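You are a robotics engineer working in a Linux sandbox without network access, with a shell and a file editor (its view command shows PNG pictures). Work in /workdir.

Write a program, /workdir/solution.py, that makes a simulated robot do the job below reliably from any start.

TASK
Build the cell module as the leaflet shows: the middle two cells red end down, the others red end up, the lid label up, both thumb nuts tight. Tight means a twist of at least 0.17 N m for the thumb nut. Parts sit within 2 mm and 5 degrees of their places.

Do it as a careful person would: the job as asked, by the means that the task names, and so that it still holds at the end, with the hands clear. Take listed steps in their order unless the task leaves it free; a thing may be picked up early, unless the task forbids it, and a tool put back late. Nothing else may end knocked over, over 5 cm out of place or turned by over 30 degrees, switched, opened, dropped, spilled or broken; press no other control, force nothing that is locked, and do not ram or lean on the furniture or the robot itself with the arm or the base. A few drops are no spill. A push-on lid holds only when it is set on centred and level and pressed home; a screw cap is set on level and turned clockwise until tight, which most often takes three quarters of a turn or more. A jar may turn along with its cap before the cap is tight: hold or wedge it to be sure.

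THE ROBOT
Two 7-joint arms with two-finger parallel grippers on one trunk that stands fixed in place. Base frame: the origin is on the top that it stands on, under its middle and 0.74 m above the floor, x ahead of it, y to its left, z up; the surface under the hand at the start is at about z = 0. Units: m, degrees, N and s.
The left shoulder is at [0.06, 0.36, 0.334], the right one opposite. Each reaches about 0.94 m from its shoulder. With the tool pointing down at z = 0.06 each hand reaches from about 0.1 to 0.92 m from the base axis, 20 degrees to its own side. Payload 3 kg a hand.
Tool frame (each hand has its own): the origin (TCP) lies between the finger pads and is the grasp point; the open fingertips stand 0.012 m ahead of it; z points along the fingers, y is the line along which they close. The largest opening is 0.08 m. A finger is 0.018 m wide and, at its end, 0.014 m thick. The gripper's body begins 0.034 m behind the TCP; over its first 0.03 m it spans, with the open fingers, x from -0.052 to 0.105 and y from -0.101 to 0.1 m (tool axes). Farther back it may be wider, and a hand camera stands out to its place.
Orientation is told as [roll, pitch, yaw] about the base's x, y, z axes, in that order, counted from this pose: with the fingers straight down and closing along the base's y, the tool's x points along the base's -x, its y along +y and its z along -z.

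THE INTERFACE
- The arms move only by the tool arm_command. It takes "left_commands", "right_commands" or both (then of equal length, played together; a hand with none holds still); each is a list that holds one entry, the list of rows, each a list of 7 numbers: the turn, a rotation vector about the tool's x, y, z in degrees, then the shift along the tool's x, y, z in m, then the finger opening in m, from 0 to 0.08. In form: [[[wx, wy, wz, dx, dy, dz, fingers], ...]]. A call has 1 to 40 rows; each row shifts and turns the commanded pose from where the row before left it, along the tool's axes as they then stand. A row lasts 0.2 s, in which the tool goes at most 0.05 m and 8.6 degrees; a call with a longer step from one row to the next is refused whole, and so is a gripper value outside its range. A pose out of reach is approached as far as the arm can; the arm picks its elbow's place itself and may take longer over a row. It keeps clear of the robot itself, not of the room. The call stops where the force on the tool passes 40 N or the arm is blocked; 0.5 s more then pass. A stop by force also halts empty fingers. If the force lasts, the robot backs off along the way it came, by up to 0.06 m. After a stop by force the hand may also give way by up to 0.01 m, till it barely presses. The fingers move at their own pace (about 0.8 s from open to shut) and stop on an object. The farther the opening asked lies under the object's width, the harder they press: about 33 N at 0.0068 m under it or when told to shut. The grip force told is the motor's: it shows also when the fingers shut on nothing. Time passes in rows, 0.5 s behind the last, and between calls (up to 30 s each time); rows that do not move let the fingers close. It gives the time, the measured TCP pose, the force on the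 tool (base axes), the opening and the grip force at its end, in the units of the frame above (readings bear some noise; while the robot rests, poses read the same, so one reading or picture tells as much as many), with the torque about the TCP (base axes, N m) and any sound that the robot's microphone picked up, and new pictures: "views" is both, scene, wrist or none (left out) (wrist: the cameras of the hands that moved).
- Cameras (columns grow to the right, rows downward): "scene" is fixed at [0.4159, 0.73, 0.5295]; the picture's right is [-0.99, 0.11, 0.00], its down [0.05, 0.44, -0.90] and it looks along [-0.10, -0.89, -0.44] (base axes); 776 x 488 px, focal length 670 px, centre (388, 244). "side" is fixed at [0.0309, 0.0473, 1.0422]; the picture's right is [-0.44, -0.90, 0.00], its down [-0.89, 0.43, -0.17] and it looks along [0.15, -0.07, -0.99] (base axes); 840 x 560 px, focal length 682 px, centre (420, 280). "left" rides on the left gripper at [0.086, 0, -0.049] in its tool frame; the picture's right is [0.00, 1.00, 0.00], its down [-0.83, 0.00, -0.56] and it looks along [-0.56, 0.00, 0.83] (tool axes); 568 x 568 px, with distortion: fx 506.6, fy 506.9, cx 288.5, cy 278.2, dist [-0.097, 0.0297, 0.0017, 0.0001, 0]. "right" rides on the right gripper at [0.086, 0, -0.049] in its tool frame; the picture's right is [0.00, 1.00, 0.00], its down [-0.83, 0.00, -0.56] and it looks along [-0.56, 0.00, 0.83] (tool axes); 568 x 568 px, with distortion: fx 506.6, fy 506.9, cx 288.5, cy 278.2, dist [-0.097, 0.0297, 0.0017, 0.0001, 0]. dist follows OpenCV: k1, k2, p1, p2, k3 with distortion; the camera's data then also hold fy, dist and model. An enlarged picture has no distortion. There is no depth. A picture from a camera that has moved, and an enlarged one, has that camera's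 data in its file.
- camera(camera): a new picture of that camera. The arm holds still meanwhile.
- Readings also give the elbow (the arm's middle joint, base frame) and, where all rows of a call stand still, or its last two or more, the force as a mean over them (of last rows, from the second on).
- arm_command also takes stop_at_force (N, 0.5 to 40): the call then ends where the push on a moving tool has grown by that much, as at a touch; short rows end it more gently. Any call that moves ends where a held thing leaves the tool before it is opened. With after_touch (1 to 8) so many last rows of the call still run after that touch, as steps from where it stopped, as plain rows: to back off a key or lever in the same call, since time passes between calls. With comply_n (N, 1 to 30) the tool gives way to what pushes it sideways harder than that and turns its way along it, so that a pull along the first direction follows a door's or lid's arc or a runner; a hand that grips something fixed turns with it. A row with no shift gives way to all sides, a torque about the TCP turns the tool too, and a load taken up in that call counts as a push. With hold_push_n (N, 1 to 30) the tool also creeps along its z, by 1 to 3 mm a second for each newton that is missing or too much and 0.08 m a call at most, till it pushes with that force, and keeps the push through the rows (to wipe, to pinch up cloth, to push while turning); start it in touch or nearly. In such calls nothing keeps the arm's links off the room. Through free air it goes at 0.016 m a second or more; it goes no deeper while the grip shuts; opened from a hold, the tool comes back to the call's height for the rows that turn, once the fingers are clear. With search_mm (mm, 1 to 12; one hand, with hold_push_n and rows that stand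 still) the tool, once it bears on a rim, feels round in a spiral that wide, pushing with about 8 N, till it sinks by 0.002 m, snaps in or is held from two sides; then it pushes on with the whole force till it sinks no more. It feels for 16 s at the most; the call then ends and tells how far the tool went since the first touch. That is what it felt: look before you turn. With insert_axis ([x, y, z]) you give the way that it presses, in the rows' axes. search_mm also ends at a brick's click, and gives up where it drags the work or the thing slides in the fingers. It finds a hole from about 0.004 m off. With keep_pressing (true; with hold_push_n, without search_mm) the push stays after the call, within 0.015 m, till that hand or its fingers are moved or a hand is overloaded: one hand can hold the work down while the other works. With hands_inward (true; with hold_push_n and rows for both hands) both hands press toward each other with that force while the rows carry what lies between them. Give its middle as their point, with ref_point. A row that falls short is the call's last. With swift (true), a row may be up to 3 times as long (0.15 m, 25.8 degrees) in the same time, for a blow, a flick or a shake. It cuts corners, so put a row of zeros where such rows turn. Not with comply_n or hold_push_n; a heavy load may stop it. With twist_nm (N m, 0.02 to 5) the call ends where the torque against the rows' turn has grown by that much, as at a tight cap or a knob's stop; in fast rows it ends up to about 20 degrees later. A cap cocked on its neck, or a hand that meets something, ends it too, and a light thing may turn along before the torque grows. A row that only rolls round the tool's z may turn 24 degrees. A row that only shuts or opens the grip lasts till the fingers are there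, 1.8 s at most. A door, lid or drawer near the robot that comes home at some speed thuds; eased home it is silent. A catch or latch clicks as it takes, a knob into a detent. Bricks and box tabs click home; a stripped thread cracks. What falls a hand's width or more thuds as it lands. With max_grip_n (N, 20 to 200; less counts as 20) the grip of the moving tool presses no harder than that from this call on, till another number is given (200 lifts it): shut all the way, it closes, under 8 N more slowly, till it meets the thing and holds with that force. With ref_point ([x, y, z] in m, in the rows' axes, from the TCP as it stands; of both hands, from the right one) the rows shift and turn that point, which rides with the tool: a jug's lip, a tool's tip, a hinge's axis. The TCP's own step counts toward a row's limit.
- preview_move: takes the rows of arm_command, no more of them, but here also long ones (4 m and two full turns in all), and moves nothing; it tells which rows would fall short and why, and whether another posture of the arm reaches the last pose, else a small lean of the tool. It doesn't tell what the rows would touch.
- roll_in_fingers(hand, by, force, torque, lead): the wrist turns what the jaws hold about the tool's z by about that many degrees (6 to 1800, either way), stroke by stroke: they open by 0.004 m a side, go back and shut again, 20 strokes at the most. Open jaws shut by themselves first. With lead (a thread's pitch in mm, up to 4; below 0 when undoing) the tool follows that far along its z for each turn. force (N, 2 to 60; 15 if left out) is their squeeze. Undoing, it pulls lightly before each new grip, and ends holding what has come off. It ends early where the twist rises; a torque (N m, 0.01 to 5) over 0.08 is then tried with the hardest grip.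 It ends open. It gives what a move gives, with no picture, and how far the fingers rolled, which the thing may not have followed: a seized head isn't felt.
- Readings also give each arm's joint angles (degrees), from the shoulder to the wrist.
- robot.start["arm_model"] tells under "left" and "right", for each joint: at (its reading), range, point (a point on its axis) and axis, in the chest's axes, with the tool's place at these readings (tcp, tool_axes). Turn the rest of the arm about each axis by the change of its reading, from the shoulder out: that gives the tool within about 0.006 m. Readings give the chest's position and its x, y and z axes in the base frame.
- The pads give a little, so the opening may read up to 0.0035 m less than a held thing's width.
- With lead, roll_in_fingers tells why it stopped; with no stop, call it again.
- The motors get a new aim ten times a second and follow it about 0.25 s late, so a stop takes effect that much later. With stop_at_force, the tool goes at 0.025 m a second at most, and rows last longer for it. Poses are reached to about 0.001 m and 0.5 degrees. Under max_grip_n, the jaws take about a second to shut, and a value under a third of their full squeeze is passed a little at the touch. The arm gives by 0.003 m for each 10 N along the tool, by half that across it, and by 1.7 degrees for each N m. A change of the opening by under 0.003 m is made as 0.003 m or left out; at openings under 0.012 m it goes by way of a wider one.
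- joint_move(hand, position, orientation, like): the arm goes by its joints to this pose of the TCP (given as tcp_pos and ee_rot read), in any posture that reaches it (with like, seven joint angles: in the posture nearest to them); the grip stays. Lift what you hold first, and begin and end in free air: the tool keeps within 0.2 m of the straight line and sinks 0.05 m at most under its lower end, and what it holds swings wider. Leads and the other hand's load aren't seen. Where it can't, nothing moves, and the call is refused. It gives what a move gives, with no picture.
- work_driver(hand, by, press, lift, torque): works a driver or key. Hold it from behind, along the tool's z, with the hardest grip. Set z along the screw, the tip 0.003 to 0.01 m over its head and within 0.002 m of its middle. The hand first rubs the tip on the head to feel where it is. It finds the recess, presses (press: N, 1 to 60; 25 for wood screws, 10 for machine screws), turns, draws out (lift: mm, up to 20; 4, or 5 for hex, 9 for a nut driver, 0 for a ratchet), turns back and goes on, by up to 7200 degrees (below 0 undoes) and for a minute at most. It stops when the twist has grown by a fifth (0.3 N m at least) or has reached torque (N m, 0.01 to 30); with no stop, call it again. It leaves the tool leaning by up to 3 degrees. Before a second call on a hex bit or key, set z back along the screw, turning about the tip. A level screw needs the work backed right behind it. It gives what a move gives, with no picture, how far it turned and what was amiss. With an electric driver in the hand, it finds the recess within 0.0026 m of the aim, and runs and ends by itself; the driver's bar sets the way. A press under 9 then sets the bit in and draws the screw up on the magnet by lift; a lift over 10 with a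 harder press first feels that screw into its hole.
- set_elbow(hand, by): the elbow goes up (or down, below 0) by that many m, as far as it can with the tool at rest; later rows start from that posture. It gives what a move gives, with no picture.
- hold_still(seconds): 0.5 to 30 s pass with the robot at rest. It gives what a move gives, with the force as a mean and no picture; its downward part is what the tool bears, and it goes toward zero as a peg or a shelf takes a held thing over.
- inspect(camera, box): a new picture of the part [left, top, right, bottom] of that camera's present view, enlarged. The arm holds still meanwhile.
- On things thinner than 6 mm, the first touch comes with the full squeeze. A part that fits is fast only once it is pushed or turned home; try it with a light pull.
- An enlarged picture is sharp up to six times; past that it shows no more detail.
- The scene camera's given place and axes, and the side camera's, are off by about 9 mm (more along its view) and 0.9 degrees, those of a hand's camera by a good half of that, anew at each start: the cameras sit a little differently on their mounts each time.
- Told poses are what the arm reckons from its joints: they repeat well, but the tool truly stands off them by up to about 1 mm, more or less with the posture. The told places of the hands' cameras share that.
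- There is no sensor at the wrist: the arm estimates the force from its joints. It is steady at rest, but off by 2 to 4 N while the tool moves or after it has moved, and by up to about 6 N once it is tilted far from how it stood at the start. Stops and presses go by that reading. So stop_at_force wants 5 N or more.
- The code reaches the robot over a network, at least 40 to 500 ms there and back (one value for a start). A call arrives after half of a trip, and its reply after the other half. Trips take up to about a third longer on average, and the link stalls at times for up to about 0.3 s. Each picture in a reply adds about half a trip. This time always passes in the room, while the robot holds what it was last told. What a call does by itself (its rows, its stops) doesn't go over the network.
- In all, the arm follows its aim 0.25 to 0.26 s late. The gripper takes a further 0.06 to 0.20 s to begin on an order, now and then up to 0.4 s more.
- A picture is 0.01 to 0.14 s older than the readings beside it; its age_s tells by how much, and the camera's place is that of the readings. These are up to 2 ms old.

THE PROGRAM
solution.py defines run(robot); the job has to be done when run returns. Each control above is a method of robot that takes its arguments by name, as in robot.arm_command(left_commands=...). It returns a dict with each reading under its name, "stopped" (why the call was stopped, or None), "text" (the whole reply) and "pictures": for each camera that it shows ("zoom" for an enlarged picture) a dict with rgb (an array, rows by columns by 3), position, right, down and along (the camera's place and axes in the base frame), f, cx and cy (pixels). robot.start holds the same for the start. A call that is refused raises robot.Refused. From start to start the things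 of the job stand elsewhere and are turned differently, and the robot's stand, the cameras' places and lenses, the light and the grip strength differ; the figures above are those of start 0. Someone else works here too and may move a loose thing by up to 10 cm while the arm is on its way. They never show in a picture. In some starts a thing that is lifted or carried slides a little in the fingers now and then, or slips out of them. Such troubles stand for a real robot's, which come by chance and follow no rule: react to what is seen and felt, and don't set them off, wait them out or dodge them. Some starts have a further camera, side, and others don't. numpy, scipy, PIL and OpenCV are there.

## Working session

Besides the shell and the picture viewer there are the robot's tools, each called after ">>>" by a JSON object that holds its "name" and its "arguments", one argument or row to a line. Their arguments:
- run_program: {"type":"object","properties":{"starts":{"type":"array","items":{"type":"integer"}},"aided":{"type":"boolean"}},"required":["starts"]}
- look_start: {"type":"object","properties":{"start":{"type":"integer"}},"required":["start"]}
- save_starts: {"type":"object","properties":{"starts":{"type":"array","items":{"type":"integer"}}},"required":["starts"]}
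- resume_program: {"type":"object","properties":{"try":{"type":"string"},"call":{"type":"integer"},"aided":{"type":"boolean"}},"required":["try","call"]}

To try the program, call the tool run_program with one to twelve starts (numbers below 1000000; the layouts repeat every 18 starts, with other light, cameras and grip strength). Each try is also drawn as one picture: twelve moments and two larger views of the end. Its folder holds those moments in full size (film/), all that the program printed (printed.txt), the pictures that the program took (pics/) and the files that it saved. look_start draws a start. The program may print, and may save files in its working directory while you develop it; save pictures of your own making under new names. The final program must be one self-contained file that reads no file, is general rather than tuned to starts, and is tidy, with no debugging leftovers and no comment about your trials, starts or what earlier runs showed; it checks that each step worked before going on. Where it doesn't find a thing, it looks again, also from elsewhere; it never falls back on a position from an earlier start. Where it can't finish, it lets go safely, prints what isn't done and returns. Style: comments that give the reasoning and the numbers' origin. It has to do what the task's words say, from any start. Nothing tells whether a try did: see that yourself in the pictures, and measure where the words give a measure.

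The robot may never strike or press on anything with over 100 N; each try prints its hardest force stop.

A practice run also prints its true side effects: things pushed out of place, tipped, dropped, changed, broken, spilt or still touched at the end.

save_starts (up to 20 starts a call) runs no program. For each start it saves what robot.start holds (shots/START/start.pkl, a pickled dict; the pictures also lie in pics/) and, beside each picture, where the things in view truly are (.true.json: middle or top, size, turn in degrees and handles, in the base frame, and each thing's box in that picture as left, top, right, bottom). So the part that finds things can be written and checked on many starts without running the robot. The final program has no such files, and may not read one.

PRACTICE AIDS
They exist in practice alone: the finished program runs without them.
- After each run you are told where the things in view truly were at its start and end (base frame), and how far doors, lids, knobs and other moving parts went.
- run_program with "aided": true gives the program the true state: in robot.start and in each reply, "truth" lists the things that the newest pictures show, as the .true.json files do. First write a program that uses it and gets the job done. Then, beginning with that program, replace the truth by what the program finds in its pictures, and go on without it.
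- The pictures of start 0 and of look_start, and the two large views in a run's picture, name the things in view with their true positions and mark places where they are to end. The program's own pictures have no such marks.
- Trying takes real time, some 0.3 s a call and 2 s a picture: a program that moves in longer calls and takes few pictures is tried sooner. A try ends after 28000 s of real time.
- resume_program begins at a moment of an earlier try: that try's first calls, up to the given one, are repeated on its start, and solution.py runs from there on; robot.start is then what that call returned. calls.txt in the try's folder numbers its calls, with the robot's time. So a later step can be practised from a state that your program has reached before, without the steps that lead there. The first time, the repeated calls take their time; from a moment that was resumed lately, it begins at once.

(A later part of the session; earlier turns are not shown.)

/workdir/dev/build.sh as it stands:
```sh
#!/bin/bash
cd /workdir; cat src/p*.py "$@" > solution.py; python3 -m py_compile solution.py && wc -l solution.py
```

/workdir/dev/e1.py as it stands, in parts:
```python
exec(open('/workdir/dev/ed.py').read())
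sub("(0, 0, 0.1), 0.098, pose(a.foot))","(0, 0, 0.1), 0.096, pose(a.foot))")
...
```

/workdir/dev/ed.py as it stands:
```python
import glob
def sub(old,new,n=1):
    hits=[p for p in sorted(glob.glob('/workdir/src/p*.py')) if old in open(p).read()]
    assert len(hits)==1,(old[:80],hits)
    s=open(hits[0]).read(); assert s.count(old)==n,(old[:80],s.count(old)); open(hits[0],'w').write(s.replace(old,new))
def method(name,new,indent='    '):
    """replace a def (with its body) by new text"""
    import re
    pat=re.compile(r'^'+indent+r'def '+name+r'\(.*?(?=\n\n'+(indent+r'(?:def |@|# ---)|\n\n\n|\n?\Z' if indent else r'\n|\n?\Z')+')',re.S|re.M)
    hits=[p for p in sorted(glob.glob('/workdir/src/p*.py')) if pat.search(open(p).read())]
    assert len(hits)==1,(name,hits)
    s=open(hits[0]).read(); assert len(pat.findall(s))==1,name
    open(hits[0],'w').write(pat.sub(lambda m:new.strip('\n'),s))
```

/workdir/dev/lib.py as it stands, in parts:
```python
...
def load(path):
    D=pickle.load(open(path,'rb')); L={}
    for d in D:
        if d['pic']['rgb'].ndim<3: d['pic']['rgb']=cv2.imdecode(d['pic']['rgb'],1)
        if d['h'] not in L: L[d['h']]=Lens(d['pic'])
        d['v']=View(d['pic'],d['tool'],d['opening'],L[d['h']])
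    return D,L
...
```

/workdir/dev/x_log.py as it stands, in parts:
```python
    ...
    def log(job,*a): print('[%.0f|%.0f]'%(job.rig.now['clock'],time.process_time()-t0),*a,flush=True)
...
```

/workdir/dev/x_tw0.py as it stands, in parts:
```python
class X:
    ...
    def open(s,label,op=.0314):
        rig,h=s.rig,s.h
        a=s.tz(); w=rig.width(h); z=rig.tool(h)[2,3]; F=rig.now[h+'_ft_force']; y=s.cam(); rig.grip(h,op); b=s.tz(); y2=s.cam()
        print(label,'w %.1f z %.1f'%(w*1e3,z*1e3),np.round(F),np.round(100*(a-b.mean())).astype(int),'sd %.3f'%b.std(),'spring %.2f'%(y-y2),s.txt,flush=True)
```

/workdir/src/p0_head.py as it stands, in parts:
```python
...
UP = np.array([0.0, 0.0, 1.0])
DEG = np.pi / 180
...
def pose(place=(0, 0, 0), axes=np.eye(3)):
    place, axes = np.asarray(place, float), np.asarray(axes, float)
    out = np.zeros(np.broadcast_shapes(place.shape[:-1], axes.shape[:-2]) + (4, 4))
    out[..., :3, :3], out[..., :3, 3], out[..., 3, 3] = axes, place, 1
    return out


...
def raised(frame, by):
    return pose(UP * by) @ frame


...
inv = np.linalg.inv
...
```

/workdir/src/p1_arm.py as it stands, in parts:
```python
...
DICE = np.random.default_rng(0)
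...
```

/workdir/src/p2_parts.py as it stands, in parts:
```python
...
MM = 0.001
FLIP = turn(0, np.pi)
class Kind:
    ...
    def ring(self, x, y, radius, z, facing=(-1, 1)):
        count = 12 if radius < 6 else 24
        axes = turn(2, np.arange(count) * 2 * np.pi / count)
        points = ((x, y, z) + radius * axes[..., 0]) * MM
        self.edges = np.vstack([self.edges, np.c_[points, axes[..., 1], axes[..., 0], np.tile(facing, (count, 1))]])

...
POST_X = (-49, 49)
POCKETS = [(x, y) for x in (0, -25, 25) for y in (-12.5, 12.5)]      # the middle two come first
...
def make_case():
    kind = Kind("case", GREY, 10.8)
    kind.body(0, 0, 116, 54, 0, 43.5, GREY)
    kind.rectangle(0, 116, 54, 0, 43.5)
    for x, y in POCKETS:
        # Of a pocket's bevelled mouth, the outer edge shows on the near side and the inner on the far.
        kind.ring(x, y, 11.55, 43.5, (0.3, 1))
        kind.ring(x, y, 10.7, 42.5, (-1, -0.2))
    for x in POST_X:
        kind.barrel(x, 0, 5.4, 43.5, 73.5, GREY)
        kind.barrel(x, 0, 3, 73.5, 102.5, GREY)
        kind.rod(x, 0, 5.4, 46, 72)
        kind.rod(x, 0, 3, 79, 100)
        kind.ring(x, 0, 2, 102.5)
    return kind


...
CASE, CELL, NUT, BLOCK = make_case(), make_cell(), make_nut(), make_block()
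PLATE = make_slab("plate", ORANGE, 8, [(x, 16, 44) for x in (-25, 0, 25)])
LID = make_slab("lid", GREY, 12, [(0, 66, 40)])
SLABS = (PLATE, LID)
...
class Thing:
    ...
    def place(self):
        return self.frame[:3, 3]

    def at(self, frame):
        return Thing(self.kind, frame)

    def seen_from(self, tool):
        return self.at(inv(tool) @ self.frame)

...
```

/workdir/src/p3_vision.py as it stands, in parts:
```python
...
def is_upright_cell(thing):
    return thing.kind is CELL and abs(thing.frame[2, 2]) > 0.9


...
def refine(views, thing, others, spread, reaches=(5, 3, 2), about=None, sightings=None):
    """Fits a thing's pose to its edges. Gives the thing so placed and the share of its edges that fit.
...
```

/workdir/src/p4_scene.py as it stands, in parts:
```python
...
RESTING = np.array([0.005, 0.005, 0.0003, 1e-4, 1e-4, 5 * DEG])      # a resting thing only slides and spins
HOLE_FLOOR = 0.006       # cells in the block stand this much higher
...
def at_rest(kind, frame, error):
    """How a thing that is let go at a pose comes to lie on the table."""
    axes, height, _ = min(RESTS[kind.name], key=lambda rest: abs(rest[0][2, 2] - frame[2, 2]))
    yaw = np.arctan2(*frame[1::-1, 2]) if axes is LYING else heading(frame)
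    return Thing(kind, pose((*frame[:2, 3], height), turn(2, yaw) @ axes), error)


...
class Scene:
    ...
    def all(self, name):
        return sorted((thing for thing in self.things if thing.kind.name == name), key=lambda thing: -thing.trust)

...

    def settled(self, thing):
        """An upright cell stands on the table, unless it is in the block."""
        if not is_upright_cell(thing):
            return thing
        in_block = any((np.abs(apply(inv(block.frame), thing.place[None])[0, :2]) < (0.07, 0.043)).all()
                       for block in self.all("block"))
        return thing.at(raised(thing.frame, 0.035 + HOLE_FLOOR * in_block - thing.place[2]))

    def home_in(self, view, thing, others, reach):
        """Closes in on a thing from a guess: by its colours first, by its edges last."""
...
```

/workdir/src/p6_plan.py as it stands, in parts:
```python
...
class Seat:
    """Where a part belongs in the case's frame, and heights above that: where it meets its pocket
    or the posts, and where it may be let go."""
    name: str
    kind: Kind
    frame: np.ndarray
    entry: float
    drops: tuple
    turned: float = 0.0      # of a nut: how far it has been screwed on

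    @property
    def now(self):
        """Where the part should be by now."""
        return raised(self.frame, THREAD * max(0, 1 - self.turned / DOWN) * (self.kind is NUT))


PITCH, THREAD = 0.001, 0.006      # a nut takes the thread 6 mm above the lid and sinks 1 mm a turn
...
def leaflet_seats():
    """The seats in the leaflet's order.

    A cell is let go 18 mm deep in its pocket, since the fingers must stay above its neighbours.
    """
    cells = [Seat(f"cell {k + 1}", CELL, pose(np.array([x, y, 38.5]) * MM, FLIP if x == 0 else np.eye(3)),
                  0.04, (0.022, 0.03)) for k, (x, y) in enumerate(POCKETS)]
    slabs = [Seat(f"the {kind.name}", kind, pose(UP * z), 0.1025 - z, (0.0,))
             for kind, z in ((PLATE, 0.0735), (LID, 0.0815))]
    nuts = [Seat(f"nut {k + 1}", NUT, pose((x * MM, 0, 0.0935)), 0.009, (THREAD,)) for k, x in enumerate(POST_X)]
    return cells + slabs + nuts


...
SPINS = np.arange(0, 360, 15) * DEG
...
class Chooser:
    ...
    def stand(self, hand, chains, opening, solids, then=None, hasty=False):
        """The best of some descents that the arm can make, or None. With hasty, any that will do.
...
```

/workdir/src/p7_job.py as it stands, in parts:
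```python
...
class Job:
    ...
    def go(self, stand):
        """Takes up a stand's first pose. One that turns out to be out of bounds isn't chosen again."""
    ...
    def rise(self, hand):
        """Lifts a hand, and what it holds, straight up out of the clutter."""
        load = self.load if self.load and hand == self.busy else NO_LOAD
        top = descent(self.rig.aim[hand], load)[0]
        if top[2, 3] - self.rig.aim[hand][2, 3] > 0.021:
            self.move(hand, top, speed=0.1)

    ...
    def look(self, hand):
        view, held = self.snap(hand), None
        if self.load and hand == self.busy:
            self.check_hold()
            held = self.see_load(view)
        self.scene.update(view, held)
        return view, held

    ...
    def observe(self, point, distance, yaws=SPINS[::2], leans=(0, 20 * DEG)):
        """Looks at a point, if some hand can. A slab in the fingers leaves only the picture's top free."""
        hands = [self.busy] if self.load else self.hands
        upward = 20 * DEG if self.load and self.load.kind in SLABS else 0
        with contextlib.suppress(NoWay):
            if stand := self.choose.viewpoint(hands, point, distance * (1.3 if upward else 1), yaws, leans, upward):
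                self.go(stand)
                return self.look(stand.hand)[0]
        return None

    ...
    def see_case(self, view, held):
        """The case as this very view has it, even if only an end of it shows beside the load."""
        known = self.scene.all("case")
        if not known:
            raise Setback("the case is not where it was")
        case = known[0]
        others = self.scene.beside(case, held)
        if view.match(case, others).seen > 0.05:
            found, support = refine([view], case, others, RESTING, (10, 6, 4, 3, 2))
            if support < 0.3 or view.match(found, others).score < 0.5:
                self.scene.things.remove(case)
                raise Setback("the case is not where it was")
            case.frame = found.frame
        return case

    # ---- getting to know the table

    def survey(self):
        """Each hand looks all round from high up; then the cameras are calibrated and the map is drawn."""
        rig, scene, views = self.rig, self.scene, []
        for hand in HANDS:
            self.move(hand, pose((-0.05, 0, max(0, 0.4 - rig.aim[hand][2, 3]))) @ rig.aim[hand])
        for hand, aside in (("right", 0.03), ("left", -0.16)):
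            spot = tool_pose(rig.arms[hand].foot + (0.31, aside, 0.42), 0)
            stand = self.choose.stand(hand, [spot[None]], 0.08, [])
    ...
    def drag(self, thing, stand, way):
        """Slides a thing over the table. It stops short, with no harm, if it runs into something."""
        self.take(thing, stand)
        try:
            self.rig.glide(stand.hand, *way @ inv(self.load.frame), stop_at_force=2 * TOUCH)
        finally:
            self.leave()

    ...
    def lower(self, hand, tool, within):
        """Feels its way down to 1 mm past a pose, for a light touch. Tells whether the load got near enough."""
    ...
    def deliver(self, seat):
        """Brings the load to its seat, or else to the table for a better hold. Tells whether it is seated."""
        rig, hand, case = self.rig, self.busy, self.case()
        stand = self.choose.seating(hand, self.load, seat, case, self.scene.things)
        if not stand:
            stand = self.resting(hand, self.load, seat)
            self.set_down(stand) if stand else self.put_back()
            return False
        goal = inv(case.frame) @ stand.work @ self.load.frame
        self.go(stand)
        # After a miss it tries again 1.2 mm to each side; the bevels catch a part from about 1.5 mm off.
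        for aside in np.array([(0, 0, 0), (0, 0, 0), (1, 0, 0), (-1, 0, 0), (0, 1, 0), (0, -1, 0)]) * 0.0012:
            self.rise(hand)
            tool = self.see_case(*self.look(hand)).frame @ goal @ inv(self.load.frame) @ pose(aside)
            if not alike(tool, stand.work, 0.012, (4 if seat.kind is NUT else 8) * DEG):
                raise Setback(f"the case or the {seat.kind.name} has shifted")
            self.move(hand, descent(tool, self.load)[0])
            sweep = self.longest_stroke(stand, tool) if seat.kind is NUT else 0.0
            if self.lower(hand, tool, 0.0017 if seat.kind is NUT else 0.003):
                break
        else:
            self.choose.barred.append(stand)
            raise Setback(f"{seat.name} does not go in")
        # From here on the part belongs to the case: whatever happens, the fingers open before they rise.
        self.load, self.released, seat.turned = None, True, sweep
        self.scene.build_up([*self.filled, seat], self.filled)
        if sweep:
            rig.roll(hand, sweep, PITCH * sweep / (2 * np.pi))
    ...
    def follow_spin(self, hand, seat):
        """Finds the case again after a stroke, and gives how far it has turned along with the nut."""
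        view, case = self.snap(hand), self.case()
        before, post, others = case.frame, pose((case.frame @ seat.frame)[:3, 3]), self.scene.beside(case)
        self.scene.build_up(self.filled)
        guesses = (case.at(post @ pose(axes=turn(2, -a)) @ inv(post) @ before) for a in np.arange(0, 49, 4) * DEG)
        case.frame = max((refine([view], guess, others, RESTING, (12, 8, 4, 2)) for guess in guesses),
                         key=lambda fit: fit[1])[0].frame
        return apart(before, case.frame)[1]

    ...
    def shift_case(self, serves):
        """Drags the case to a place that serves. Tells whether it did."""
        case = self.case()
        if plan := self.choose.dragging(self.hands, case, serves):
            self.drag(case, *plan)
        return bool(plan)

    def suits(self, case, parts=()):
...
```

```bash
cd /workdir; cat > /tmp/e.py <<'EOF'
exec(open('/workdir/dev/ed.py').read())
sub('''        # Of a pocket's bevelled mouth, the outer edge shows on the near side and the inner on the far.
        kind.ring(x, y, 11.55, 43.5, (0.3, 1))
        kind.ring(x, y, 10.7, 42.5, (-1, -0.2))
''','''        kind.ring(x, y, 11.55, 43.5)      # the outer edge of a pocket's bevelled mouth
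''')
method('settled','''
    def settled(self, thing):
        """A thing at the height that it rests at: on the table, or in the block if it is a cell that stands there."""
        thing = at_rest(thing.kind, thing.frame, thing.error)
        for block in self.all("block") if is_upright_cell(thing) else []:
            if (np.abs(thing.seen_from(block.frame).place[:2]) < (0.07, 0.043)).all():
                thing.frame = raised(thing.frame, HOLE_FLOOR)
        return thing
''')
sub('''            found, support = refine([view], case, others, RESTING, (10, 6, 4, 3, 2))
            if support < 0.3 or''','''            found, support = refine([view], self.scene.settled(case), others, RESTING, (10, 6, 4, 3, 2))
            if support < 0.25 or''')
sub('''        before, post, others = case.frame, pose(''','''        before, post, others = self.scene.settled(case).frame, pose(''')
sub('''        """Looks at a point, if some hand can. A slab in the fingers leaves only the picture's top free."""
        hands = [self.busy] if self.load else self.hands
        upward = 20 * DEG if self.load and self.load.kind in SLABS else 0
''','''        """Looks at a point, if some hand can. A load in the fingers leaves only the picture's top free."""
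        hands, upward = ([self.busy], 20 * DEG) if self.load else (self.hands, 0)
''')
sub('''    # ---- getting to know the table
''','''    def review_case(self):
        """Measures the case anew, from a side where the hand hides none of it."""
        case = self.case()
        case.error = 0.01
        if view := self.observe(case.place + UP * 0.04, 0.25, DICE.permutation(SPINS)[:12]):
            self.see_case(view, self.load and self.load.at(view.tool @ self.load.frame))

    # ---- getting to know the table
''')
sub('''            self.drag(case, *plan)
        return bool(plan)''','''            self.drag(case, *plan)
            self.review_case()      # held by a post, it may have swung round
        return bool(plan)''')
sub('''        goal = inv(case.frame) @ stand.work @ self.load.frame
        self.go(stand)
        # After a miss it tries again 1.2 mm to each side; the bevels catch a part from about 1.5 mm off.
        for aside in np.array([(0, 0, 0), (0, 0, 0), (1, 0, 0), (-1, 0, 0), (0, 1, 0), (0, -1, 0)]) * 0.0012:
            self.rise(hand)
            tool = self.see_case(*self.look(hand)).frame @ goal @ inv(self.load.frame) @ pose(aside)
''','''        goal = inv(case.frame) @ stand.work @ self.load.frame
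        self.go(stand)
        # After two misses it looks from elsewhere. Then it tries 1.2 mm to each side, since the bevels
        # catch a part from about 1.5 mm off.
        for misses, aside in enumerate([(0, 0), (0, 0), (0, 0), (1, 0), (-1, 0), (0, 1), (0, -1)]):
            self.rise(hand)
            if misses == 2:
                self.review_case()
                self.go(stand)
            frame = self.see_case(*self.look(hand)).frame
            tool = frame @ pose(np.r_[aside, 0] * 0.0012) @ goal @ inv(self.load.frame)
''')
sub('''            if self.lower(hand, tool, 0.0017 if seat.kind is NUT else 0.003):''','''            if self.lower(hand, tool, seat.clear_at - goal[2, 3] + seat.frame[2, 3]):''')
sub('''    """Where a part belongs in the case's frame, and heights above that: where it meets its pocket
    or the posts, and where it may be let go."""
    name: str
    kind: Kind
    frame: np.ndarray
    entry: float
    drops: tuple
''','''    """Where a part belongs in the case's frame, and heights above that: those to bring it down to,
    the best first, and the one under which it has surely found its way and may be let go."""
    name: str
    kind: Kind
    frame: np.ndarray
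    drops: tuple
    clear_at: float
''')
sub('''    A cell is let go 18 mm deep in its pocket, since the fingers must stay above its neighbours.
    """
    cells = [Seat(f"cell {k + 1}", CELL, pose(np.array([x, y, 38.5]) * MM, FLIP if x == 0 else np.eye(3)),
                  0.04, (0.022, 0.03)) for k, (x, y) in enumerate(POCKETS)]
    slabs = [Seat(f"the {kind.name}", kind, pose(UP * z), 0.1025 - z, (0.0,))
             for kind, z in ((PLATE, 0.0735), (LID, 0.0815))]
    nuts = [Seat(f"nut {k + 1}", NUT, pose((x * MM, 0, 0.0935)), 0.009, (THREAD,)) for k, x in enumerate(POST_X)]
''','''    A cell is let go 18 mm deep in its pocket, 40 mm deep itself, since the fingers must stay above its
    neighbours. One that jams because it is held askew slides home by itself from 6 mm deep on.
    """
    cells = [Seat(f"cell {k + 1}", CELL, pose(np.array([x, y, 38.5]) * MM, FLIP if x == 0 else np.eye(3)),
                  (0.022, 0.03), 0.0335) for k, (x, y) in enumerate(POCKETS)]
    slabs = [Seat(f"the {kind.name}", kind, pose(UP * z), (0.0,), 0.003) for kind, z in ((PLATE, 0.0735), (LID, 0.0815))]
    nuts = [Seat(f"nut {k + 1}", NUT, pose((x * MM, 0, 0.0935)), (THREAD,), THREAD + 0.0017)
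            for k, x in enumerate(POST_X)]
''')
EOF
python3 /tmp/e.py; grep -n -A9 "    def lower" src/p7_job.py
```

```text
417:    def lower(self, hand, tool, within):
418-        """Feels its way down to 1 mm past a pose, for a light touch. Tells whether the load got near enough."""
419-        height = (tool @ self.load.frame)[2, 3] + within
420-        self.rig.glide(hand, raised(tool, -0.001), stop_at_force=TOUCH)
421-        self.check_hold()
422-        if 0 < (self.rig.tool(hand) @ self.load.frame)[2, 3] - height < 0.006:
423-            self.see_load(self.snap(hand))      # a load that has slid in the fingers touches early
424-        return (self.rig.tool(hand) @ self.load.frame)[2, 3] < height
425-
426-    def deliver(self, seat):
```

```bash
cd /workdir; cat > /tmp/e.py <<'EOF'
exec(open('/workdir/dev/ed.py').read())
sub('[2, 3] - height < 0.006:','[2, 3] - height < 0.004:')
EOF
python3 /tmp/e.py; cat > dev/odd.sh <<'EOF'
#!/bin/bash
# only the unusual lines of a batch
for d in runs/$1_*; do echo "== ${d##*start}: $(tail -1 $d/log.txt)"; grep -v -E "   (load|case|held|lower True|sits .* True|wind|spin|tight)|PICK|TIGHTEN|winding|survey|path|end |The module|changed by as much|^ *\['stopped in row|^ +it fell" $d/log.txt | sed 's/; the commanded pose is now the measured one//; s/; trying again//; s/a move was stopped: stopped//' | cut -c1-${2:-130} | uniq -c | sed 's/^ *1 //; s/^ *//'; done
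EOF
chmod +x dev/odd.sh; export OMP_NUM_THREADS=1 OPENBLAS_NUM_THREADS=1; python3 dev/mock.py "[2,12]" 200;  dev/build.sh dev/x_log.py
```

```text
2 OK 13s jm 44 DRAG(2,-3,30) r:case x r:D r:D r:U r:U r:U r:U r:plate r:lid r:nut r:nut
12 OK 14s jm 47 DRAG(16,-16,0) r:case r:D r:D l:U/60 r:U r:U r:U l:plate l:lid l:nut r:nut
2331 solution.py
```

>>> {"name": "run_program", "arguments": {
  "starts": [56,45,46,47,49,50,52,55,66,69,54,62],
  "aided": true
}}

```text
start 56: the program ran to its end; ended at 935 s after 582 calls; force stops 0; side effects: none; picture: runs/029_start56/film.png
truly, at the start (base frame, m): cell case middle [0.141, 0.173, 0.051], turned 55.0 degrees; battery cell middle [0.409, 0.198, 0.035], turned -104.0 degrees; battery cell middle [0.268, 0.124, 0.041], turned -86.0 degrees; battery cell middle [0.314, 0.177, 0.041], turned -86.0 degrees; battery cell middle [0.271, 0.074, 0.041], turned -86.0 degrees; battery cell middle [0.318, 0.128, 0.041], turned -86.0 degrees; battery cell middle [0.4, 0.151, 0.035], turned 102.0 degrees; contact plate middle [0.271, -0.112, 0.004], turned 123.0 degrees; module lid middle [0.327, -0.264, 0.006], turned 162.0 degrees; thumb nut middle [0.363, -0.041, 0.007], turned 61.0 degrees; thumb nut middle [0.369, -0.142, 0.007], turned -118.0 degrees; leaflet middle [0.588, -0.049, 0.133], turned -101.0 degrees; cell block middle [0.293, 0.126, 0.012], turned -86.0 degrees
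truly, at the end (base frame, m): cell case middle [0.438, 0.076, 0.051], turned -31.0 degrees; battery cell middle [0.466, 0.074, 0.039], turned -166.0 degrees; battery cell middle [0.41, 0.078, 0.039], turned 48.0 degrees; battery cell middle [0.445, 0.086, 0.039], turned 78.0 degrees; battery cell middle [0.432, 0.065, 0.039], turned 166.0 degrees; battery cell middle [0.424, 0.099, 0.039], turned 93.0 degrees; battery cell middle [0.454, 0.052, 0.039], turned 27.0 degrees; contact plate middle [0.438, 0.075, 0.078], turned -31.0 degrees; module lid middle [0.438, 0.075, 0.088], turned 149.0 degrees; thumb nut middle [0.396, 0.101, 0.1], turned 97.0 degrees; thumb nut middle [0.48, 0.05, 0.101], turned 158.0 degrees
Giving up: nut 2 failed again and again.
Not done: nut 2.

start 45: the program ran to its end; ended at 861 s after 457 calls; force stops 0; side effects: none; picture: runs/029_start45/film.png
truly, at the start (base frame, m): cell case middle [0.128, 0.085, 0.051], turned -72.0 degrees; battery cell middle [0.193, 0.19, 0.035], turned 10.0 degrees; battery cell middle [0.299, 0.169, 0.041], turned -96.0 degrees; battery cell middle [0.354, 0.213, 0.041], turned -96.0 degrees; battery cell middle [0.294, 0.119, 0.041], turned -96.0 degrees; battery cell middle [0.349, 0.164, 0.041], turned -96.0 degrees; battery cell middle [0.279, -0.033, 0.035], turned -176.0 degrees; contact plate middle [0.266, -0.186, 0.004], turned 101.0 degrees; module lid middle [0.384, -0.2, 0.006], turned -140.0 degrees; thumb nut middle [0.283, 0.015, 0.007], turned -69.0 degrees; thumb nut middle [0.4, -0.059, 0.007], turned 92.0 degrees; leaflet middle [0.596, -0.021, 0.133], turned -99.0 degrees; cell block middle [0.324, 0.166, 0.012], turned -96.0 degrees
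truly, at the end (base frame, m): cell case middle [0.127, 0.085, 0.051], turned -74.0 degrees; battery cell middle [0.108, 0.105, 0.039], turned -64.0 degrees; battery cell middle [0.122, 0.058, 0.039], turned 145.0 degrees; battery cell middle [0.139, 0.088, 0.039], turned -125.0 degrees; battery cell middle [0.115, 0.081, 0.039], turned -80.0 degrees; battery cell middle [0.132, 0.113, 0.039], turned -140.0 degrees; battery cell middle [0.146, 0.064, 0.039], turned -160.0 degrees; contact plate middle [0.127, 0.085, 0.078], turned -74.0 degrees; module lid middle [0.126, 0.085, 0.088], turned 106.0 degrees; thumb nut middle [0.114, 0.132, 0.1], turned -73.0 degrees; thumb nut middle [0.14, 0.038, 0.1], turned 178.0 degrees
The module is built and both nuts are tight.

start 46: the program ran to its end; ended at 969 s after 525 calls; force stops 0; side effects: none; picture: runs/029_start46/film.png
truly, at the start (base frame, m): cell case middle [0.191, 0.069, 0.051], turned -26.0 degrees; battery cell middle [0.189, 0.398, 0.035], turned 66.0 degrees; battery cell middle [0.146, 0.238, 0.041], turned -108.0 degrees; battery cell middle [0.209, 0.27, 0.041], turned -108.0 degrees; battery cell middle [0.131, 0.19, 0.041], turned -108.0 degrees; battery cell middle [0.194, 0.222, 0.041], turned -108.0 degrees; battery cell middle [0.32, 0.202, 0.035], turned -162.0 degrees; contact plate middle [0.17, -0.088, 0.004], turned -9.0 degrees; module lid middle [0.336, -0.168, 0.006], turned 65.0 degrees; thumb nut middle [0.357, 0.152, 0.007], turned 129.0 degrees; thumb nut middle [0.373, -0.021, 0.007], turned 29.0 degrees; leaflet middle [0.55, 0.057, 0.133], turned -95.0 degrees
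truly, at the end (base frame, m): cell case middle [0.255, 0.041, 0.051], turned -41.0 degrees; battery cell middle [0.282, 0.034, 0.039], turned 145.0 degrees; battery cell middle [0.244, 0.067, 0.039], turned -44.0 degrees; battery cell middle [0.264, 0.051, 0.039], turned -59.0 degrees; battery cell middle [0.247, 0.032, 0.039], turned -134.0 degrees; battery cell middle [0.266, 0.015, 0.039], turned -149.0 degrees; battery cell middle [0.229, 0.048, 0.039], turned 158.0 degrees; contact plate middle [0.256, 0.041, 0.078], turned -41.0 degrees; module lid middle [0.256, 0.041, 0.088], turned 139.0 degrees; thumb nut middle [0.218, 0.073, 0.1], turned -168.0 degrees; thumb nut middle [0.292, 0.009, 0.1], turned 55.0 degrees
The module is built and both nuts are tight.

start 47: the program ran to its end; ended at 1129 s after 564 calls; force stops 0; side effects: none; picture: runs/029_start47/film.png
truly, at the start (base frame, m): cell case middle [0.174, -0.067, 0.051], turned 115.0 degrees; battery cell middle [0.253, 0.255, 0.035], turned 67.0 degrees; battery cell middle [0.332, 0.154, 0.041], turned -86.0 degrees; battery cell middle [0.378, 0.208, 0.041], turned -86.0 degrees; battery cell middle [0.335, 0.104, 0.041], turned -86.0 degrees; battery cell middle [0.382, 0.158, 0.041], turned -86.0 degrees; battery cell middle [0.438, 0.103, 0.035], turned -104.0 degrees; contact plate middle [0.151, -0.229, 0.004], turned -41.0 degrees; module lid middle [0.304, -0.202, 0.006], turned 73.0 degrees; thumb nut middle [0.317, -0.07, 0.007], turned 51.0 degrees; thumb nut middle [0.407, -0.169, 0.007], turned -100.0 degrees; leaflet middle [0.592, -0.008, 0.133], turned -97.0 degrees; cell block middle [0.357, 0.156, 0.012], turned -86.0 degrees
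truly, at the end (base frame, m): cell case middle [0.174, -0.066, 0.051], turned 113.0 degrees; battery cell middle [0.152, -0.048, 0.039], turned -44.0 degrees; battery cell middle [0.172, -0.094, 0.039], turned -107.0 degrees; battery cell middle [0.185, -0.061, 0.039], turned -123.0 degrees; battery cell middle [0.162, -0.071, 0.039], turned -123.0 degrees; battery cell middle [0.176, -0.038, 0.039], turned -152.0 degrees; battery cell middle [0.196, -0.084, 0.039], turned -66.0 degrees; contact plate middle [0.173, -0.066, 0.078], turned -67.0 degrees; module lid middle [0.174, -0.066, 0.088], turned 113.0 degrees; thumb nut middle [0.155, -0.021, 0.1], turned 167.0 degrees; thumb nut middle [0.193, -0.111, 0.1], turned 121.0 degrees
The module is built and both nuts are tight.

start 49: the program ran to its end; ended at 901 s after 596 calls; force stops 0; side effects: none; picture: runs/029_start49/film.png
truly, at the start (base frame, m): cell case middle [0.222, -0.132, 0.051], turned -78.0 degrees; battery cell middle [0.116, 0.168, 0.035], turned -179.0 degrees; battery cell middle [0.304, 0.191, 0.041], turned -89.0 degrees; battery cell middle [0.353, 0.241, 0.041], turned -89.0 degrees; battery cell middle [0.305, 0.141, 0.041], turned -89.0 degrees; battery cell middle [0.354, 0.191, 0.041], turned -89.0 degrees; battery cell middle [0.429, 0.07, 0.035], turned 151.0 degrees; contact plate middle [0.186, 0.042, 0.004], turned -48.0 degrees; module lid middle [0.32, -0.068, 0.006], turned -100.0 degrees; thumb nut middle [0.4, -0.011, 0.007], turned -85.0 degrees; thumb nut middle [0.411, -0.139, 0.007], turned 59.0 degrees; leaflet middle [0.571, -0.085, 0.133], turned -93.0 degrees; cell block middle [0.329, 0.191, 0.012], turned -89.0 degrees
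truly, at the end (base frame, m): cell case middle [0.218, -0.131, 0.051], turned -91.0 degrees; battery cell middle [0.23, -0.156, 0.039], turned -104.0 degrees; battery cell middle [0.231, -0.106, 0.039], turned 166.0 degrees; battery cell middle [0.231, -0.131, 0.039], turned -148.0 degrees; battery cell middle [0.206, -0.131, 0.039], turned -132.0 degrees; battery cell middle [0.206, -0.106, 0.039], turned 165.0 degrees; battery cell middle [0.205, -0.156, 0.039], turned 14.0 degrees; contact plate middle [0.218, -0.13, 0.078], turned 89.0 degrees; module lid middle [0.218, -0.131, 0.088], turned -91.0 degrees; thumb nut middle [0.217, -0.18, 0.1], turned -166.0 degrees; thumb nut middle [0.219, -0.082, 0.1], turned 38.0 degrees
The module is built and both nuts are tight.

start 50: the program ran to its end; ended at 814 s after 550 calls; force stops 0; side effects: none; picture: runs/029_start50/film.png
truly, at the start (base frame, m): cell case middle [0.221, -0.041, 0.051], turned -25.0 degrees; battery cell middle [0.118, 0.224, 0.035], turned 122.0 degrees; battery cell middle [0.307, 0.155, 0.041], turned -87.0 degrees; battery cell middle [0.355, 0.207, 0.041], turned -87.0 degrees; battery cell middle [0.309, 0.105, 0.041], turned -87.0 degrees; battery cell middle [0.357, 0.157, 0.041], turned -87.0 degrees; battery cell middle [0.415, 0.053, 0.035], turned -81.0 degrees; contact plate middle [0.196, -0.209, 0.004], turned 103.0 degrees; module lid middle [0.406, -0.232, 0.006], turned -54.0 degrees; thumb nut middle [0.396, -0.035, 0.007], turned 147.0 degrees; thumb nut middle [0.424, -0.104, 0.007], turned -7.0 degrees; leaflet middle [0.582, 0.107, 0.133], turned -87.0 degrees; cell block middle [0.332, 0.156, 0.012], turned -87.0 degrees
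truly, at the end (base frame, m): cell case middle [0.221, -0.04, 0.051], turned -33.0 degrees; battery cell middle [0.235, -0.064, 0.039], turned -151.0 degrees; battery cell middle [0.214, -0.05, 0.039], turned -119.0 degrees; battery cell middle [0.227, -0.029, 0.039], turned -90.0 degrees; battery cell middle [0.206, -0.016, 0.039], turned -120.0 degrees; battery cell middle [0.192, -0.037, 0.039], turned -159.0 degrees; contact plate middle [0.22, -0.04, 0.078], turned 148.0 degrees; module lid middle [0.22, -0.04, 0.088], turned -33.0 degrees; thumb nut middle [0.179, -0.013, 0.1], turned -88.0 degrees; thumb nut middle [0.262, -0.066, 0.1], turned -7.0 degrees
The module is built and both nuts are tight.

start 52: the program ran to its end; ended at 995 s after 507 calls; force stops 0; side effects: none; picture: runs/029_start52/film.png
truly, at the start (base frame, m): cell case middle [0.127, 0.056, 0.051], turned 80.0 degrees; battery cell middle [0.389, 0.294, 0.035], turned -13.0 degrees; battery cell middle [0.31, 0.162, 0.041], turned -90.0 degrees; battery cell middle [0.361, 0.212, 0.041], turned -90.0 degrees; battery cell middle [0.31, 0.112, 0.041], turned -90.0 degrees; battery cell middle [0.36, 0.162, 0.041], turned -90.0 degrees; battery cell middle [0.448, -0.03, 0.035], turned -118.0 degrees; contact plate middle [0.148, -0.089, 0.004], turned 137.0 degrees; module lid middle [0.37, -0.178, 0.006], turned -14.0 degrees; thumb nut middle [0.35, -0.071, 0.007], turned -6.0 degrees; thumb nut middle [0.362, 0.029, 0.007], turned -78.0 degrees; leaflet middle [0.591, -0.017, 0.133], turned -91.0 degrees; cell block middle [0.335, 0.162, 0.012], turned -90.0 degrees
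truly, at the end (base frame, m): cell case middle [0.127, 0.056, 0.051], turned 78.0 degrees; battery cell middle [0.145, 0.078, 0.039], turned 79.0 degrees; battery cell middle [0.11, 0.034, 0.039], turned -72.0 degrees; battery cell middle [0.14, 0.053, 0.039], turned -69.0 degrees; battery cell middle [0.115, 0.058, 0.039], turned -161.0 degrees; battery cell middle [0.135, 0.029, 0.039], turned -43.0 degrees; battery cell middle [0.12, 0.083, 0.039], turned -139.0 degrees; contact plate middle [0.128, 0.055, 0.078], turned -101.0 degrees; module lid middle [0.128, 0.056, 0.088], turned 79.0 degrees; thumb nut middle [0.137, 0.104, 0.1], turned -29.0 degrees; thumb nut middle [0.118, 0.008, 0.1], turned -55.0 degrees
The module is built and both nuts are tight.

start 55: the program ran to its end; ended at 650 s after 168 calls; force stops 0; side effects: none; picture: runs/029_start55/film.png
truly, at the start (base frame, m): cell case middle [0.233, 0.019, 0.051], turned 60.0 degrees; battery cell middle [0.179, 0.401, 0.035], turned 109.0 degrees; battery cell middle [0.149, 0.227, 0.041], turned -91.0 degrees; battery cell middle [0.201, 0.276, 0.041], turned -91.0 degrees; battery cell middle [0.148, 0.177, 0.041], turned -91.0 degrees; battery cell middle [0.199, 0.226, 0.041], turned -91.0 degrees; battery cell middle [0.318, 0.165, 0.035], turned 133.0 degrees; contact plate middle [0.127, -0.189, 0.004], turned 92.0 degrees; module lid middle [0.266, -0.123, 0.006], turned -72.0 degrees; thumb nut middle [0.357, 0.102, 0.007], turned 99.0 degrees; thumb nut middle [0.391, 0.018, 0.007], turned 173.0 degrees; leaflet middle [0.558, 0.021, 0.133], turned -95.0 degrees
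truly, at the end (base frame, m): cell case middle [0.233, 0.019, 0.051], turned 60.0 degrees; battery cell middle [0.179, 0.401, 0.035], turned 109.0 degrees; battery cell middle [0.149, 0.227, 0.041], turned -91.0 degrees; battery cell middle [0.201, 0.276, 0.041], turned -91.0 degrees; battery cell middle [0.148, 0.177, 0.041], turned -91.0 degrees; battery cell middle [0.199, 0.226, 0.041], turned -91.0 degrees; battery cell middle [0.318, 0.165, 0.035], turned 133.0 degrees; contact plate middle [0.127, -0.189, 0.004], turned 92.0 degrees; module lid middle [0.266, -0.123, 0.006], turned -72.0 degrees; thumb nut middle [0.357, 0.102, 0.007], turned 99.0 degrees; thumb nut middle [0.391, 0.018, 0.007], turned 173.0 degrees
Giving up: cell 1 failed again and again.
Giving up: clearing the hands failed again and again.
Not done: cell 1, cell 2, cell 3, cell 4, cell 5, cell 6, the plate, the lid, nut 1, nut 2.

start 66: the program ran to its end; ended at 971 s after 527 calls; force stops 0; side effects: none; picture: runs/029_start66/film.png
truly, at the start (base frame, m): cell case middle [0.1, 0.119, 0.051], turned 11.0 degrees; battery cell middle [0.119, 0.26, 0.035], turned 8.0 degrees; battery cell middle [0.243, 0.172, 0.041], turned -88.0 degrees; battery cell middle [0.291, 0.224, 0.041], turned -88.0 degrees; battery cell middle [0.245, 0.122, 0.041], turned -88.0 degrees; battery cell middle [0.293, 0.174, 0.041], turned -88.0 degrees; battery cell middle [0.401, 0.112, 0.035], turned -79.0 degrees; contact plate middle [0.183, -0.183, 0.004], turned -93.0 degrees; module lid middle [0.326, -0.216, 0.006], turned -103.0 degrees; thumb nut middle [0.268, 0.066, 0.007], turned 179.0 degrees; thumb nut middle [0.394, 0.023, 0.007], turned -71.0 degrees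; leaflet middle [0.546, -0.013, 0.133], turned -86.0 degrees; cell block middle [0.268, 0.173, 0.012], turned -88.0 degrees
truly, at the end (base frame, m): cell case middle [0.184, -0.01, 0.051], turned 12.0 degrees; battery cell middle [0.206, 0.007, 0.039], turned 35.0 degrees; battery cell middle [0.163, -0.028, 0.039], turned -166.0 degrees; battery cell middle [0.182, 0.002, 0.039], turned 164.0 degrees; battery cell middle [0.187, -0.023, 0.039], turned -121.0 degrees; battery cell middle [0.157, -0.003, 0.039], turned 158.0 degrees; battery cell middle [0.211, -0.017, 0.039], turned -52.0 degrees; contact plate middle [0.184, -0.011, 0.078], turned 12.0 degrees; module lid middle [0.184, -0.011, 0.088], turned -169.0 degrees; thumb nut middle [0.232, -0.001, 0.1], turned 13.0 degrees; thumb nut middle [0.136, -0.02, 0.1], turned -128.0 degrees
The module is built and both nuts are tight.

start 69: the program ran to its end; ended at 1708 s after 1086 calls; force stops 1, the hardest at 40 N; side effects: none; picture: runs/029_start69/film.png
truly, at the start (base frame, m): cell case middle [0.121, 0.099, 0.051], turned 83.0 degrees; battery cell middle [0.26, 0.306, 0.01], turned -166.0 degrees; battery cell middle [0.262, 0.18, 0.041], turned -91.0 degrees; battery cell middle [0.313, 0.229, 0.041], turned -91.0 degrees; battery cell middle [0.261, 0.13, 0.041], turned -91.0 degrees; battery cell middle [0.312, 0.179, 0.041], turned -91.0 degrees; battery cell middle [0.402, 0.049, 0.035], turned 111.0 degrees; contact plate middle [0.262, -0.034, 0.004], turned -80.0 degrees; module lid middle [0.26, -0.19, 0.006], turned -121.0 degrees; thumb nut middle [0.319, 0.071, 0.007], turned 78.0 degrees; thumb nut middle [0.347, -0.103, 0.007], turned -49.0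 degrees; leaflet middle [0.542, 0.061, 0.133], turned -89.0 degrees; cell block middle [0.287, 0.18, 0.012], turned -91.0 degrees
truly, at the end (base frame, m): cell case middle [0.121, 0.1, 0.051], turned 80.0 degrees; battery cell middle [0.138, 0.123, 0.039], turned -126.0 degrees; battery cell middle [0.104, 0.077, 0.039], turned -40.0 degrees; battery cell middle [0.109, 0.102, 0.039], turned -147.0 degrees; battery cell middle [0.134, 0.098, 0.039], turned -87.0 degrees; battery cell middle [0.129, 0.073, 0.039], turned -11.0 degrees; battery cell middle [0.113, 0.127, 0.039], turned -146.0 degrees; contact plate middle [0.121, 0.1, 0.078], turned -100.0 degrees; module lid middle [0.121, 0.1, 0.088], turned -100.0 degrees; thumb nut middle [0.13, 0.148, 0.101], turned 105.0 degrees; thumb nut middle [0.113, 0.052, 0.1], turned 26.0 degrees
Giving up: no nut was found.
Not done: nut 2.

start 54: the program ran to its end; ended at 1016 s after 534 calls; force stops 0; side effects: none; picture: runs/029_start54/film.png
truly, at the start (base frame, m): cell case middle [0.132, -0.04, 0.051], turned 8.0 degrees; battery cell middle [0.066, 0.198, 0.035], turned 142.0 degrees; battery cell middle [0.206, 0.134, 0.041], turned -79.0 degrees; battery cell middle [0.245, 0.192, 0.041], turned -79.0 degrees; battery cell middle [0.215, 0.084, 0.041], turned -79.0 degrees; battery cell middle [0.255, 0.143, 0.041], turned -79.0 degrees; battery cell middle [0.256, -0.024, 0.035], turned 134.0 degrees; contact plate middle [0.136, -0.18, 0.004], turned -8.0 degrees; module lid middle [0.259, -0.279, 0.006], turned -173.0 degrees; thumb nut middle [0.301, -0.192, 0.007], turned -126.0 degrees; thumb nut middle [0.328, -0.05, 0.007], turned -87.0 degrees; leaflet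 middle [0.546, -0.005, 0.133], turned -99.0 degrees
truly, at the end (base frame, m): cell case middle [0.169, -0.044, 0.051], turned 39.0 degrees; battery cell middle [0.18, -0.019, 0.039], turned -73.0 degrees; battery cell middle [0.141, -0.05, 0.039], turned -55.0 degrees; battery cell middle [0.177, -0.054, 0.039], turned -101.0 degrees; battery cell middle [0.161, -0.035, 0.039], turned -85.0 degrees; battery cell middle [0.196, -0.038, 0.039], turned -115.0 degrees; battery cell middle [0.158, -0.069, 0.039], turned -157.0 degrees; contact plate middle [0.168, -0.045, 0.078], turned 39.0 degrees; module lid middle [0.17, -0.045, 0.088], turned -141.0 degrees; thumb nut middle [0.207, -0.014, 0.1], turned 35.0 degrees; thumb nut middle [0.131, -0.075, 0.1], turned 36.0 degrees
The module is built and both nuts are tight.

start 62: the program ran to its end; ended at 922 s after 474 calls; force stops 0; side effects: none; picture: runs/029_start62/film.png
truly, at the start (base frame, m): cell case middle [0.269, -0.01, 0.051], turned 0.0 degrees; battery cell middle [0.185, 0.287, 0.035], turned -9.0 degrees; battery cell middle [0.285, 0.199, 0.041], turned -100.0 degrees; battery cell middle [0.343, 0.24, 0.041], turned -100.0 degrees; battery cell middle [0.277, 0.15, 0.041], turned -100.0 degrees; battery cell middle [0.335, 0.19, 0.041], turned -100.0 degrees; battery cell middle [0.468, 0.131, 0.035], turned 45.0 degrees; contact plate middle [0.127, -0.213, 0.004], turned -33.0 degrees; module lid middle [0.285, -0.169, 0.006], turned -157.0 degrees; thumb nut middle [0.304, 0.077, 0.007], turned 98.0 degrees; thumb nut middle [0.399, -0.023, 0.007], turned -148.0 degrees; leaflet middle [0.61, 0.048, 0.133], turned -90.0 degrees; cell block middle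 [0.31, 0.195, 0.012], turned -100.0 degrees
truly, at the end (base frame, m): cell case middle [0.27, -0.007, 0.051], turned -3.0 degrees; battery cell middle [0.295, 0.004, 0.039], turned -26.0 degrees; battery cell middle [0.244, -0.018, 0.039], turned -133.0 degrees; battery cell middle [0.271, 0.005, 0.039], turned 122.0 degrees; battery cell middle [0.27, -0.02, 0.039], turned -119.0 degrees; battery cell middle [0.294, -0.021, 0.039], turned -148.0 degrees; battery cell middle [0.246, 0.006, 0.039], turned 42.0 degrees; contact plate middle [0.27, -0.008, 0.078], turned 177.0 degrees; module lid middle [0.27, -0.007, 0.088], turned 177.0 degrees; thumb nut middle [0.319, -0.01, 0.1], turned 60.0 degrees; thumb nut middle [0.221, -0.005, 0.1], turned -14.0 degrees
The module is built and both nuts are tight.
```

```bash
cd /workdir; dev/odd.sh 029 120 | cut -c1-120 | head -120
```

```text
== 45: [861|89] end 56
== 46: [969|134] end 61
cell 2: no free way was found
the plate: the fingers met something on the way to the plate
the plate: the plate is not where it was
[491|110] DRAG case (260.0,50.0) -26 -> -26
== 47: [1129|117] end 68
[372|62]   lower False dz 15.9 [-0.2, 0.2, -2.2]
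[484|79] PUSH plate (150.7,-228.3,-0.2) left yaw -131 lean -10 q[-48, 34, -29, -107, 13, 143, 94] (-67.9,59.0)
nut 2:  in row 6 (left hand): the held thing left the tool
[833|94] DROP nut tool (406.6,-168.4,118.5) from (405.9,-168.6,0.0) now (153.0,-22.0,100.0) t0 (435.0,-134.0,7.0) t180
nut 2: the case or the nut has shifted
[866|97] SET_DOWN (433.0,-134.4,13.3) left yaw -0 lean -0 q[-53, 27, 0, -112, 0, 139, -8] #56
[910|110] SET_DOWN (380.0,-140.0,17.5) left yaw 90 lean 53 q[13, 55, -65, -139, -5, 200, -65] #59
== 49: [901|105] end 72
the plate: the plate is not in the fingers
[406|73] DROP plate tool (185.4,42.5,13.4) from (185.6,42.8,-0.1) now (178.0,134.0,4.0) t0
== 50: [814|92] end 66
== 52: [995|86] end 64
cell 5:  in row 4 (right hand): the held thing left the tool
[369|57] DROP cell tool (446.8,-30.5,131.9) from (447.6,-30.2,34.9) now 
== 54: [1016|128] end 69
[166|60] DRAG case (160.0,-40.0) 8 -> 68
[501|91] DRAG plate (220.0,-160.0) 172 -> 172
nut 2: the case is not where it was
== 55: [650|443] end 22
12 cell 1: no free way was found
Giving up: cell 1 failed again and again.
12 clearing the hands: no free way was found
Giving up: clearing the hands failed again and again.
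Not done: cell 1, cell 2, cell 3, cell 4, cell 5, cell 6, the plate, the lid, nut 1, nut 2.
== 56: [935|117] end 67
[133|46] DRAG case (160.0,140.0) 55 -> 85
nut 2: a turn was stopped: it fell short
nut 2: the arm has no room to turn the nut
10 nut 2: a turn was stopped: it fell short
Giving up: nut 2 failed again and again.
right  (right hand): the held thing left the tool; the commanded pose [53, 8, 4, -118, -2, 126, -60] [0, -30, 0, -
clearing the hands:  (right hand): the held thing left the tool
Not done: nut 2.
== 62: [922|120] end 60
[379|74] PUSH plate (126.9,-212.0,-0.1) left yaw -123 lean -10 q[-63, 27, -14, -116, -2, 148, 94] (-75.6,48.9)
[686|104] DRAG nutU (380.0,60.0) -0 -> -0
== 66: [970|197] end 67
[126|44] DRAG case (110.0,150.0) 11 -> 11
[373|153] DRAG case (190.0,-30.0) 11 -> 11
[737|184] DRAG nutU (240.0,-110.0) 0 -> 0
== 69: [1708|180] end 104
cell 5:  in row 5 (right hand): the held thing left the tool
[327|69] DROP cell tool (401.4,48.7,136.3) from (401.4,48.9,35.0) now (260.0,306.0,10.0) t90 (383.0,87.0,11.0) t90
[330|70] DRAG cellL (320.0,330.0) 104 -> 104
right a move was refused: it found no way there; nothing moved [54, 65, 36, -51, -38, 98, -155] [46, 22, 11, -131,
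[394|74] DRAG cellL (370.0,20.0) -65 -> 25
right  (right hand): the held thing left the tool; the commanded pose [-9, -69, 47, -160, 44, 97, 141] [47, 5, 35,
the lid:  (right hand): the held thing left the tool
[526|82] DROP lid tool (266.1,-154.7,302.9) from (259.8,-189.7,-0.1) now (258.0,-174.0,6.0) t0
right  (right hand): the held thing left the tool; the commanded pose [60, -1, 0, -137, 8, 131, -38] [-11, 32, 87,
nut 1:  (right hand): the held thing left the tool
[598|88] DROP nut tool (282.7,57.4,219.9) from (318.9,70.7,-0.0) now (190.0,38.0,7.0) t180 (347.0,-103.0,7.0) t0
right a move was refused: it found no way there; nothing moved [3, 4, 62, -144, -16, 114, -70] [-11, 18, 88, -152,
right  (right hand): the force on the tool passed its limit at 40 N ( [35, 5, 44, -146, -13, 136, -124] [-10, 16, 
nut 1:  (right hand): the force on the tool passed its limit at 40 N (the readings are from after the stop)
[794|101] DRAG nutU (250.0,50.0) -0 -> -0
nut 2: the case or the nut has shifted
[842|106] SET_DOWN (249.2,51.6,12.7) right yaw -150 lean 0 q[76, 5, -11, -147, 2, 151, -101] #61
[895|123] SET_DOWN (270.0,10.0,17.5) left yaw -30 lean 53 q[-46, 24, -5, -119, -15, 91, 31] #64
left  (left hand): the held thing left the tool; the commanded pose  [-20, -1, -38, -148, -5, 126, 194] [-46, 24, 
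nut 2:  (left hand): the held thing left the tool
[899|123] DROP nut tool (250.5,43.6,150.5) from (249.2,50.4,13.0) now (295.0,85.0,7.0) t180 (113.0,50.0,100.0) t0
nut 2: nut 2 does not take the thread
nut 2: the case or the nut has shifted
[1465|140]   sits nut 2 False [18  6  3  5  1  0] #75
nut 2: the part is not in its seat
left a move was refused: it found no way there; nothing moved [-2, -30, 1, -100, 0, 70, 44] [-146, -39, 10, -167, 
left a move was refused: it found no way there; nothing moved [-147, -39, 12, -167, 9, 128, 246] [-74, 12, -3, -11
Giving up: no nut was found.
Not done: nut 2.
```

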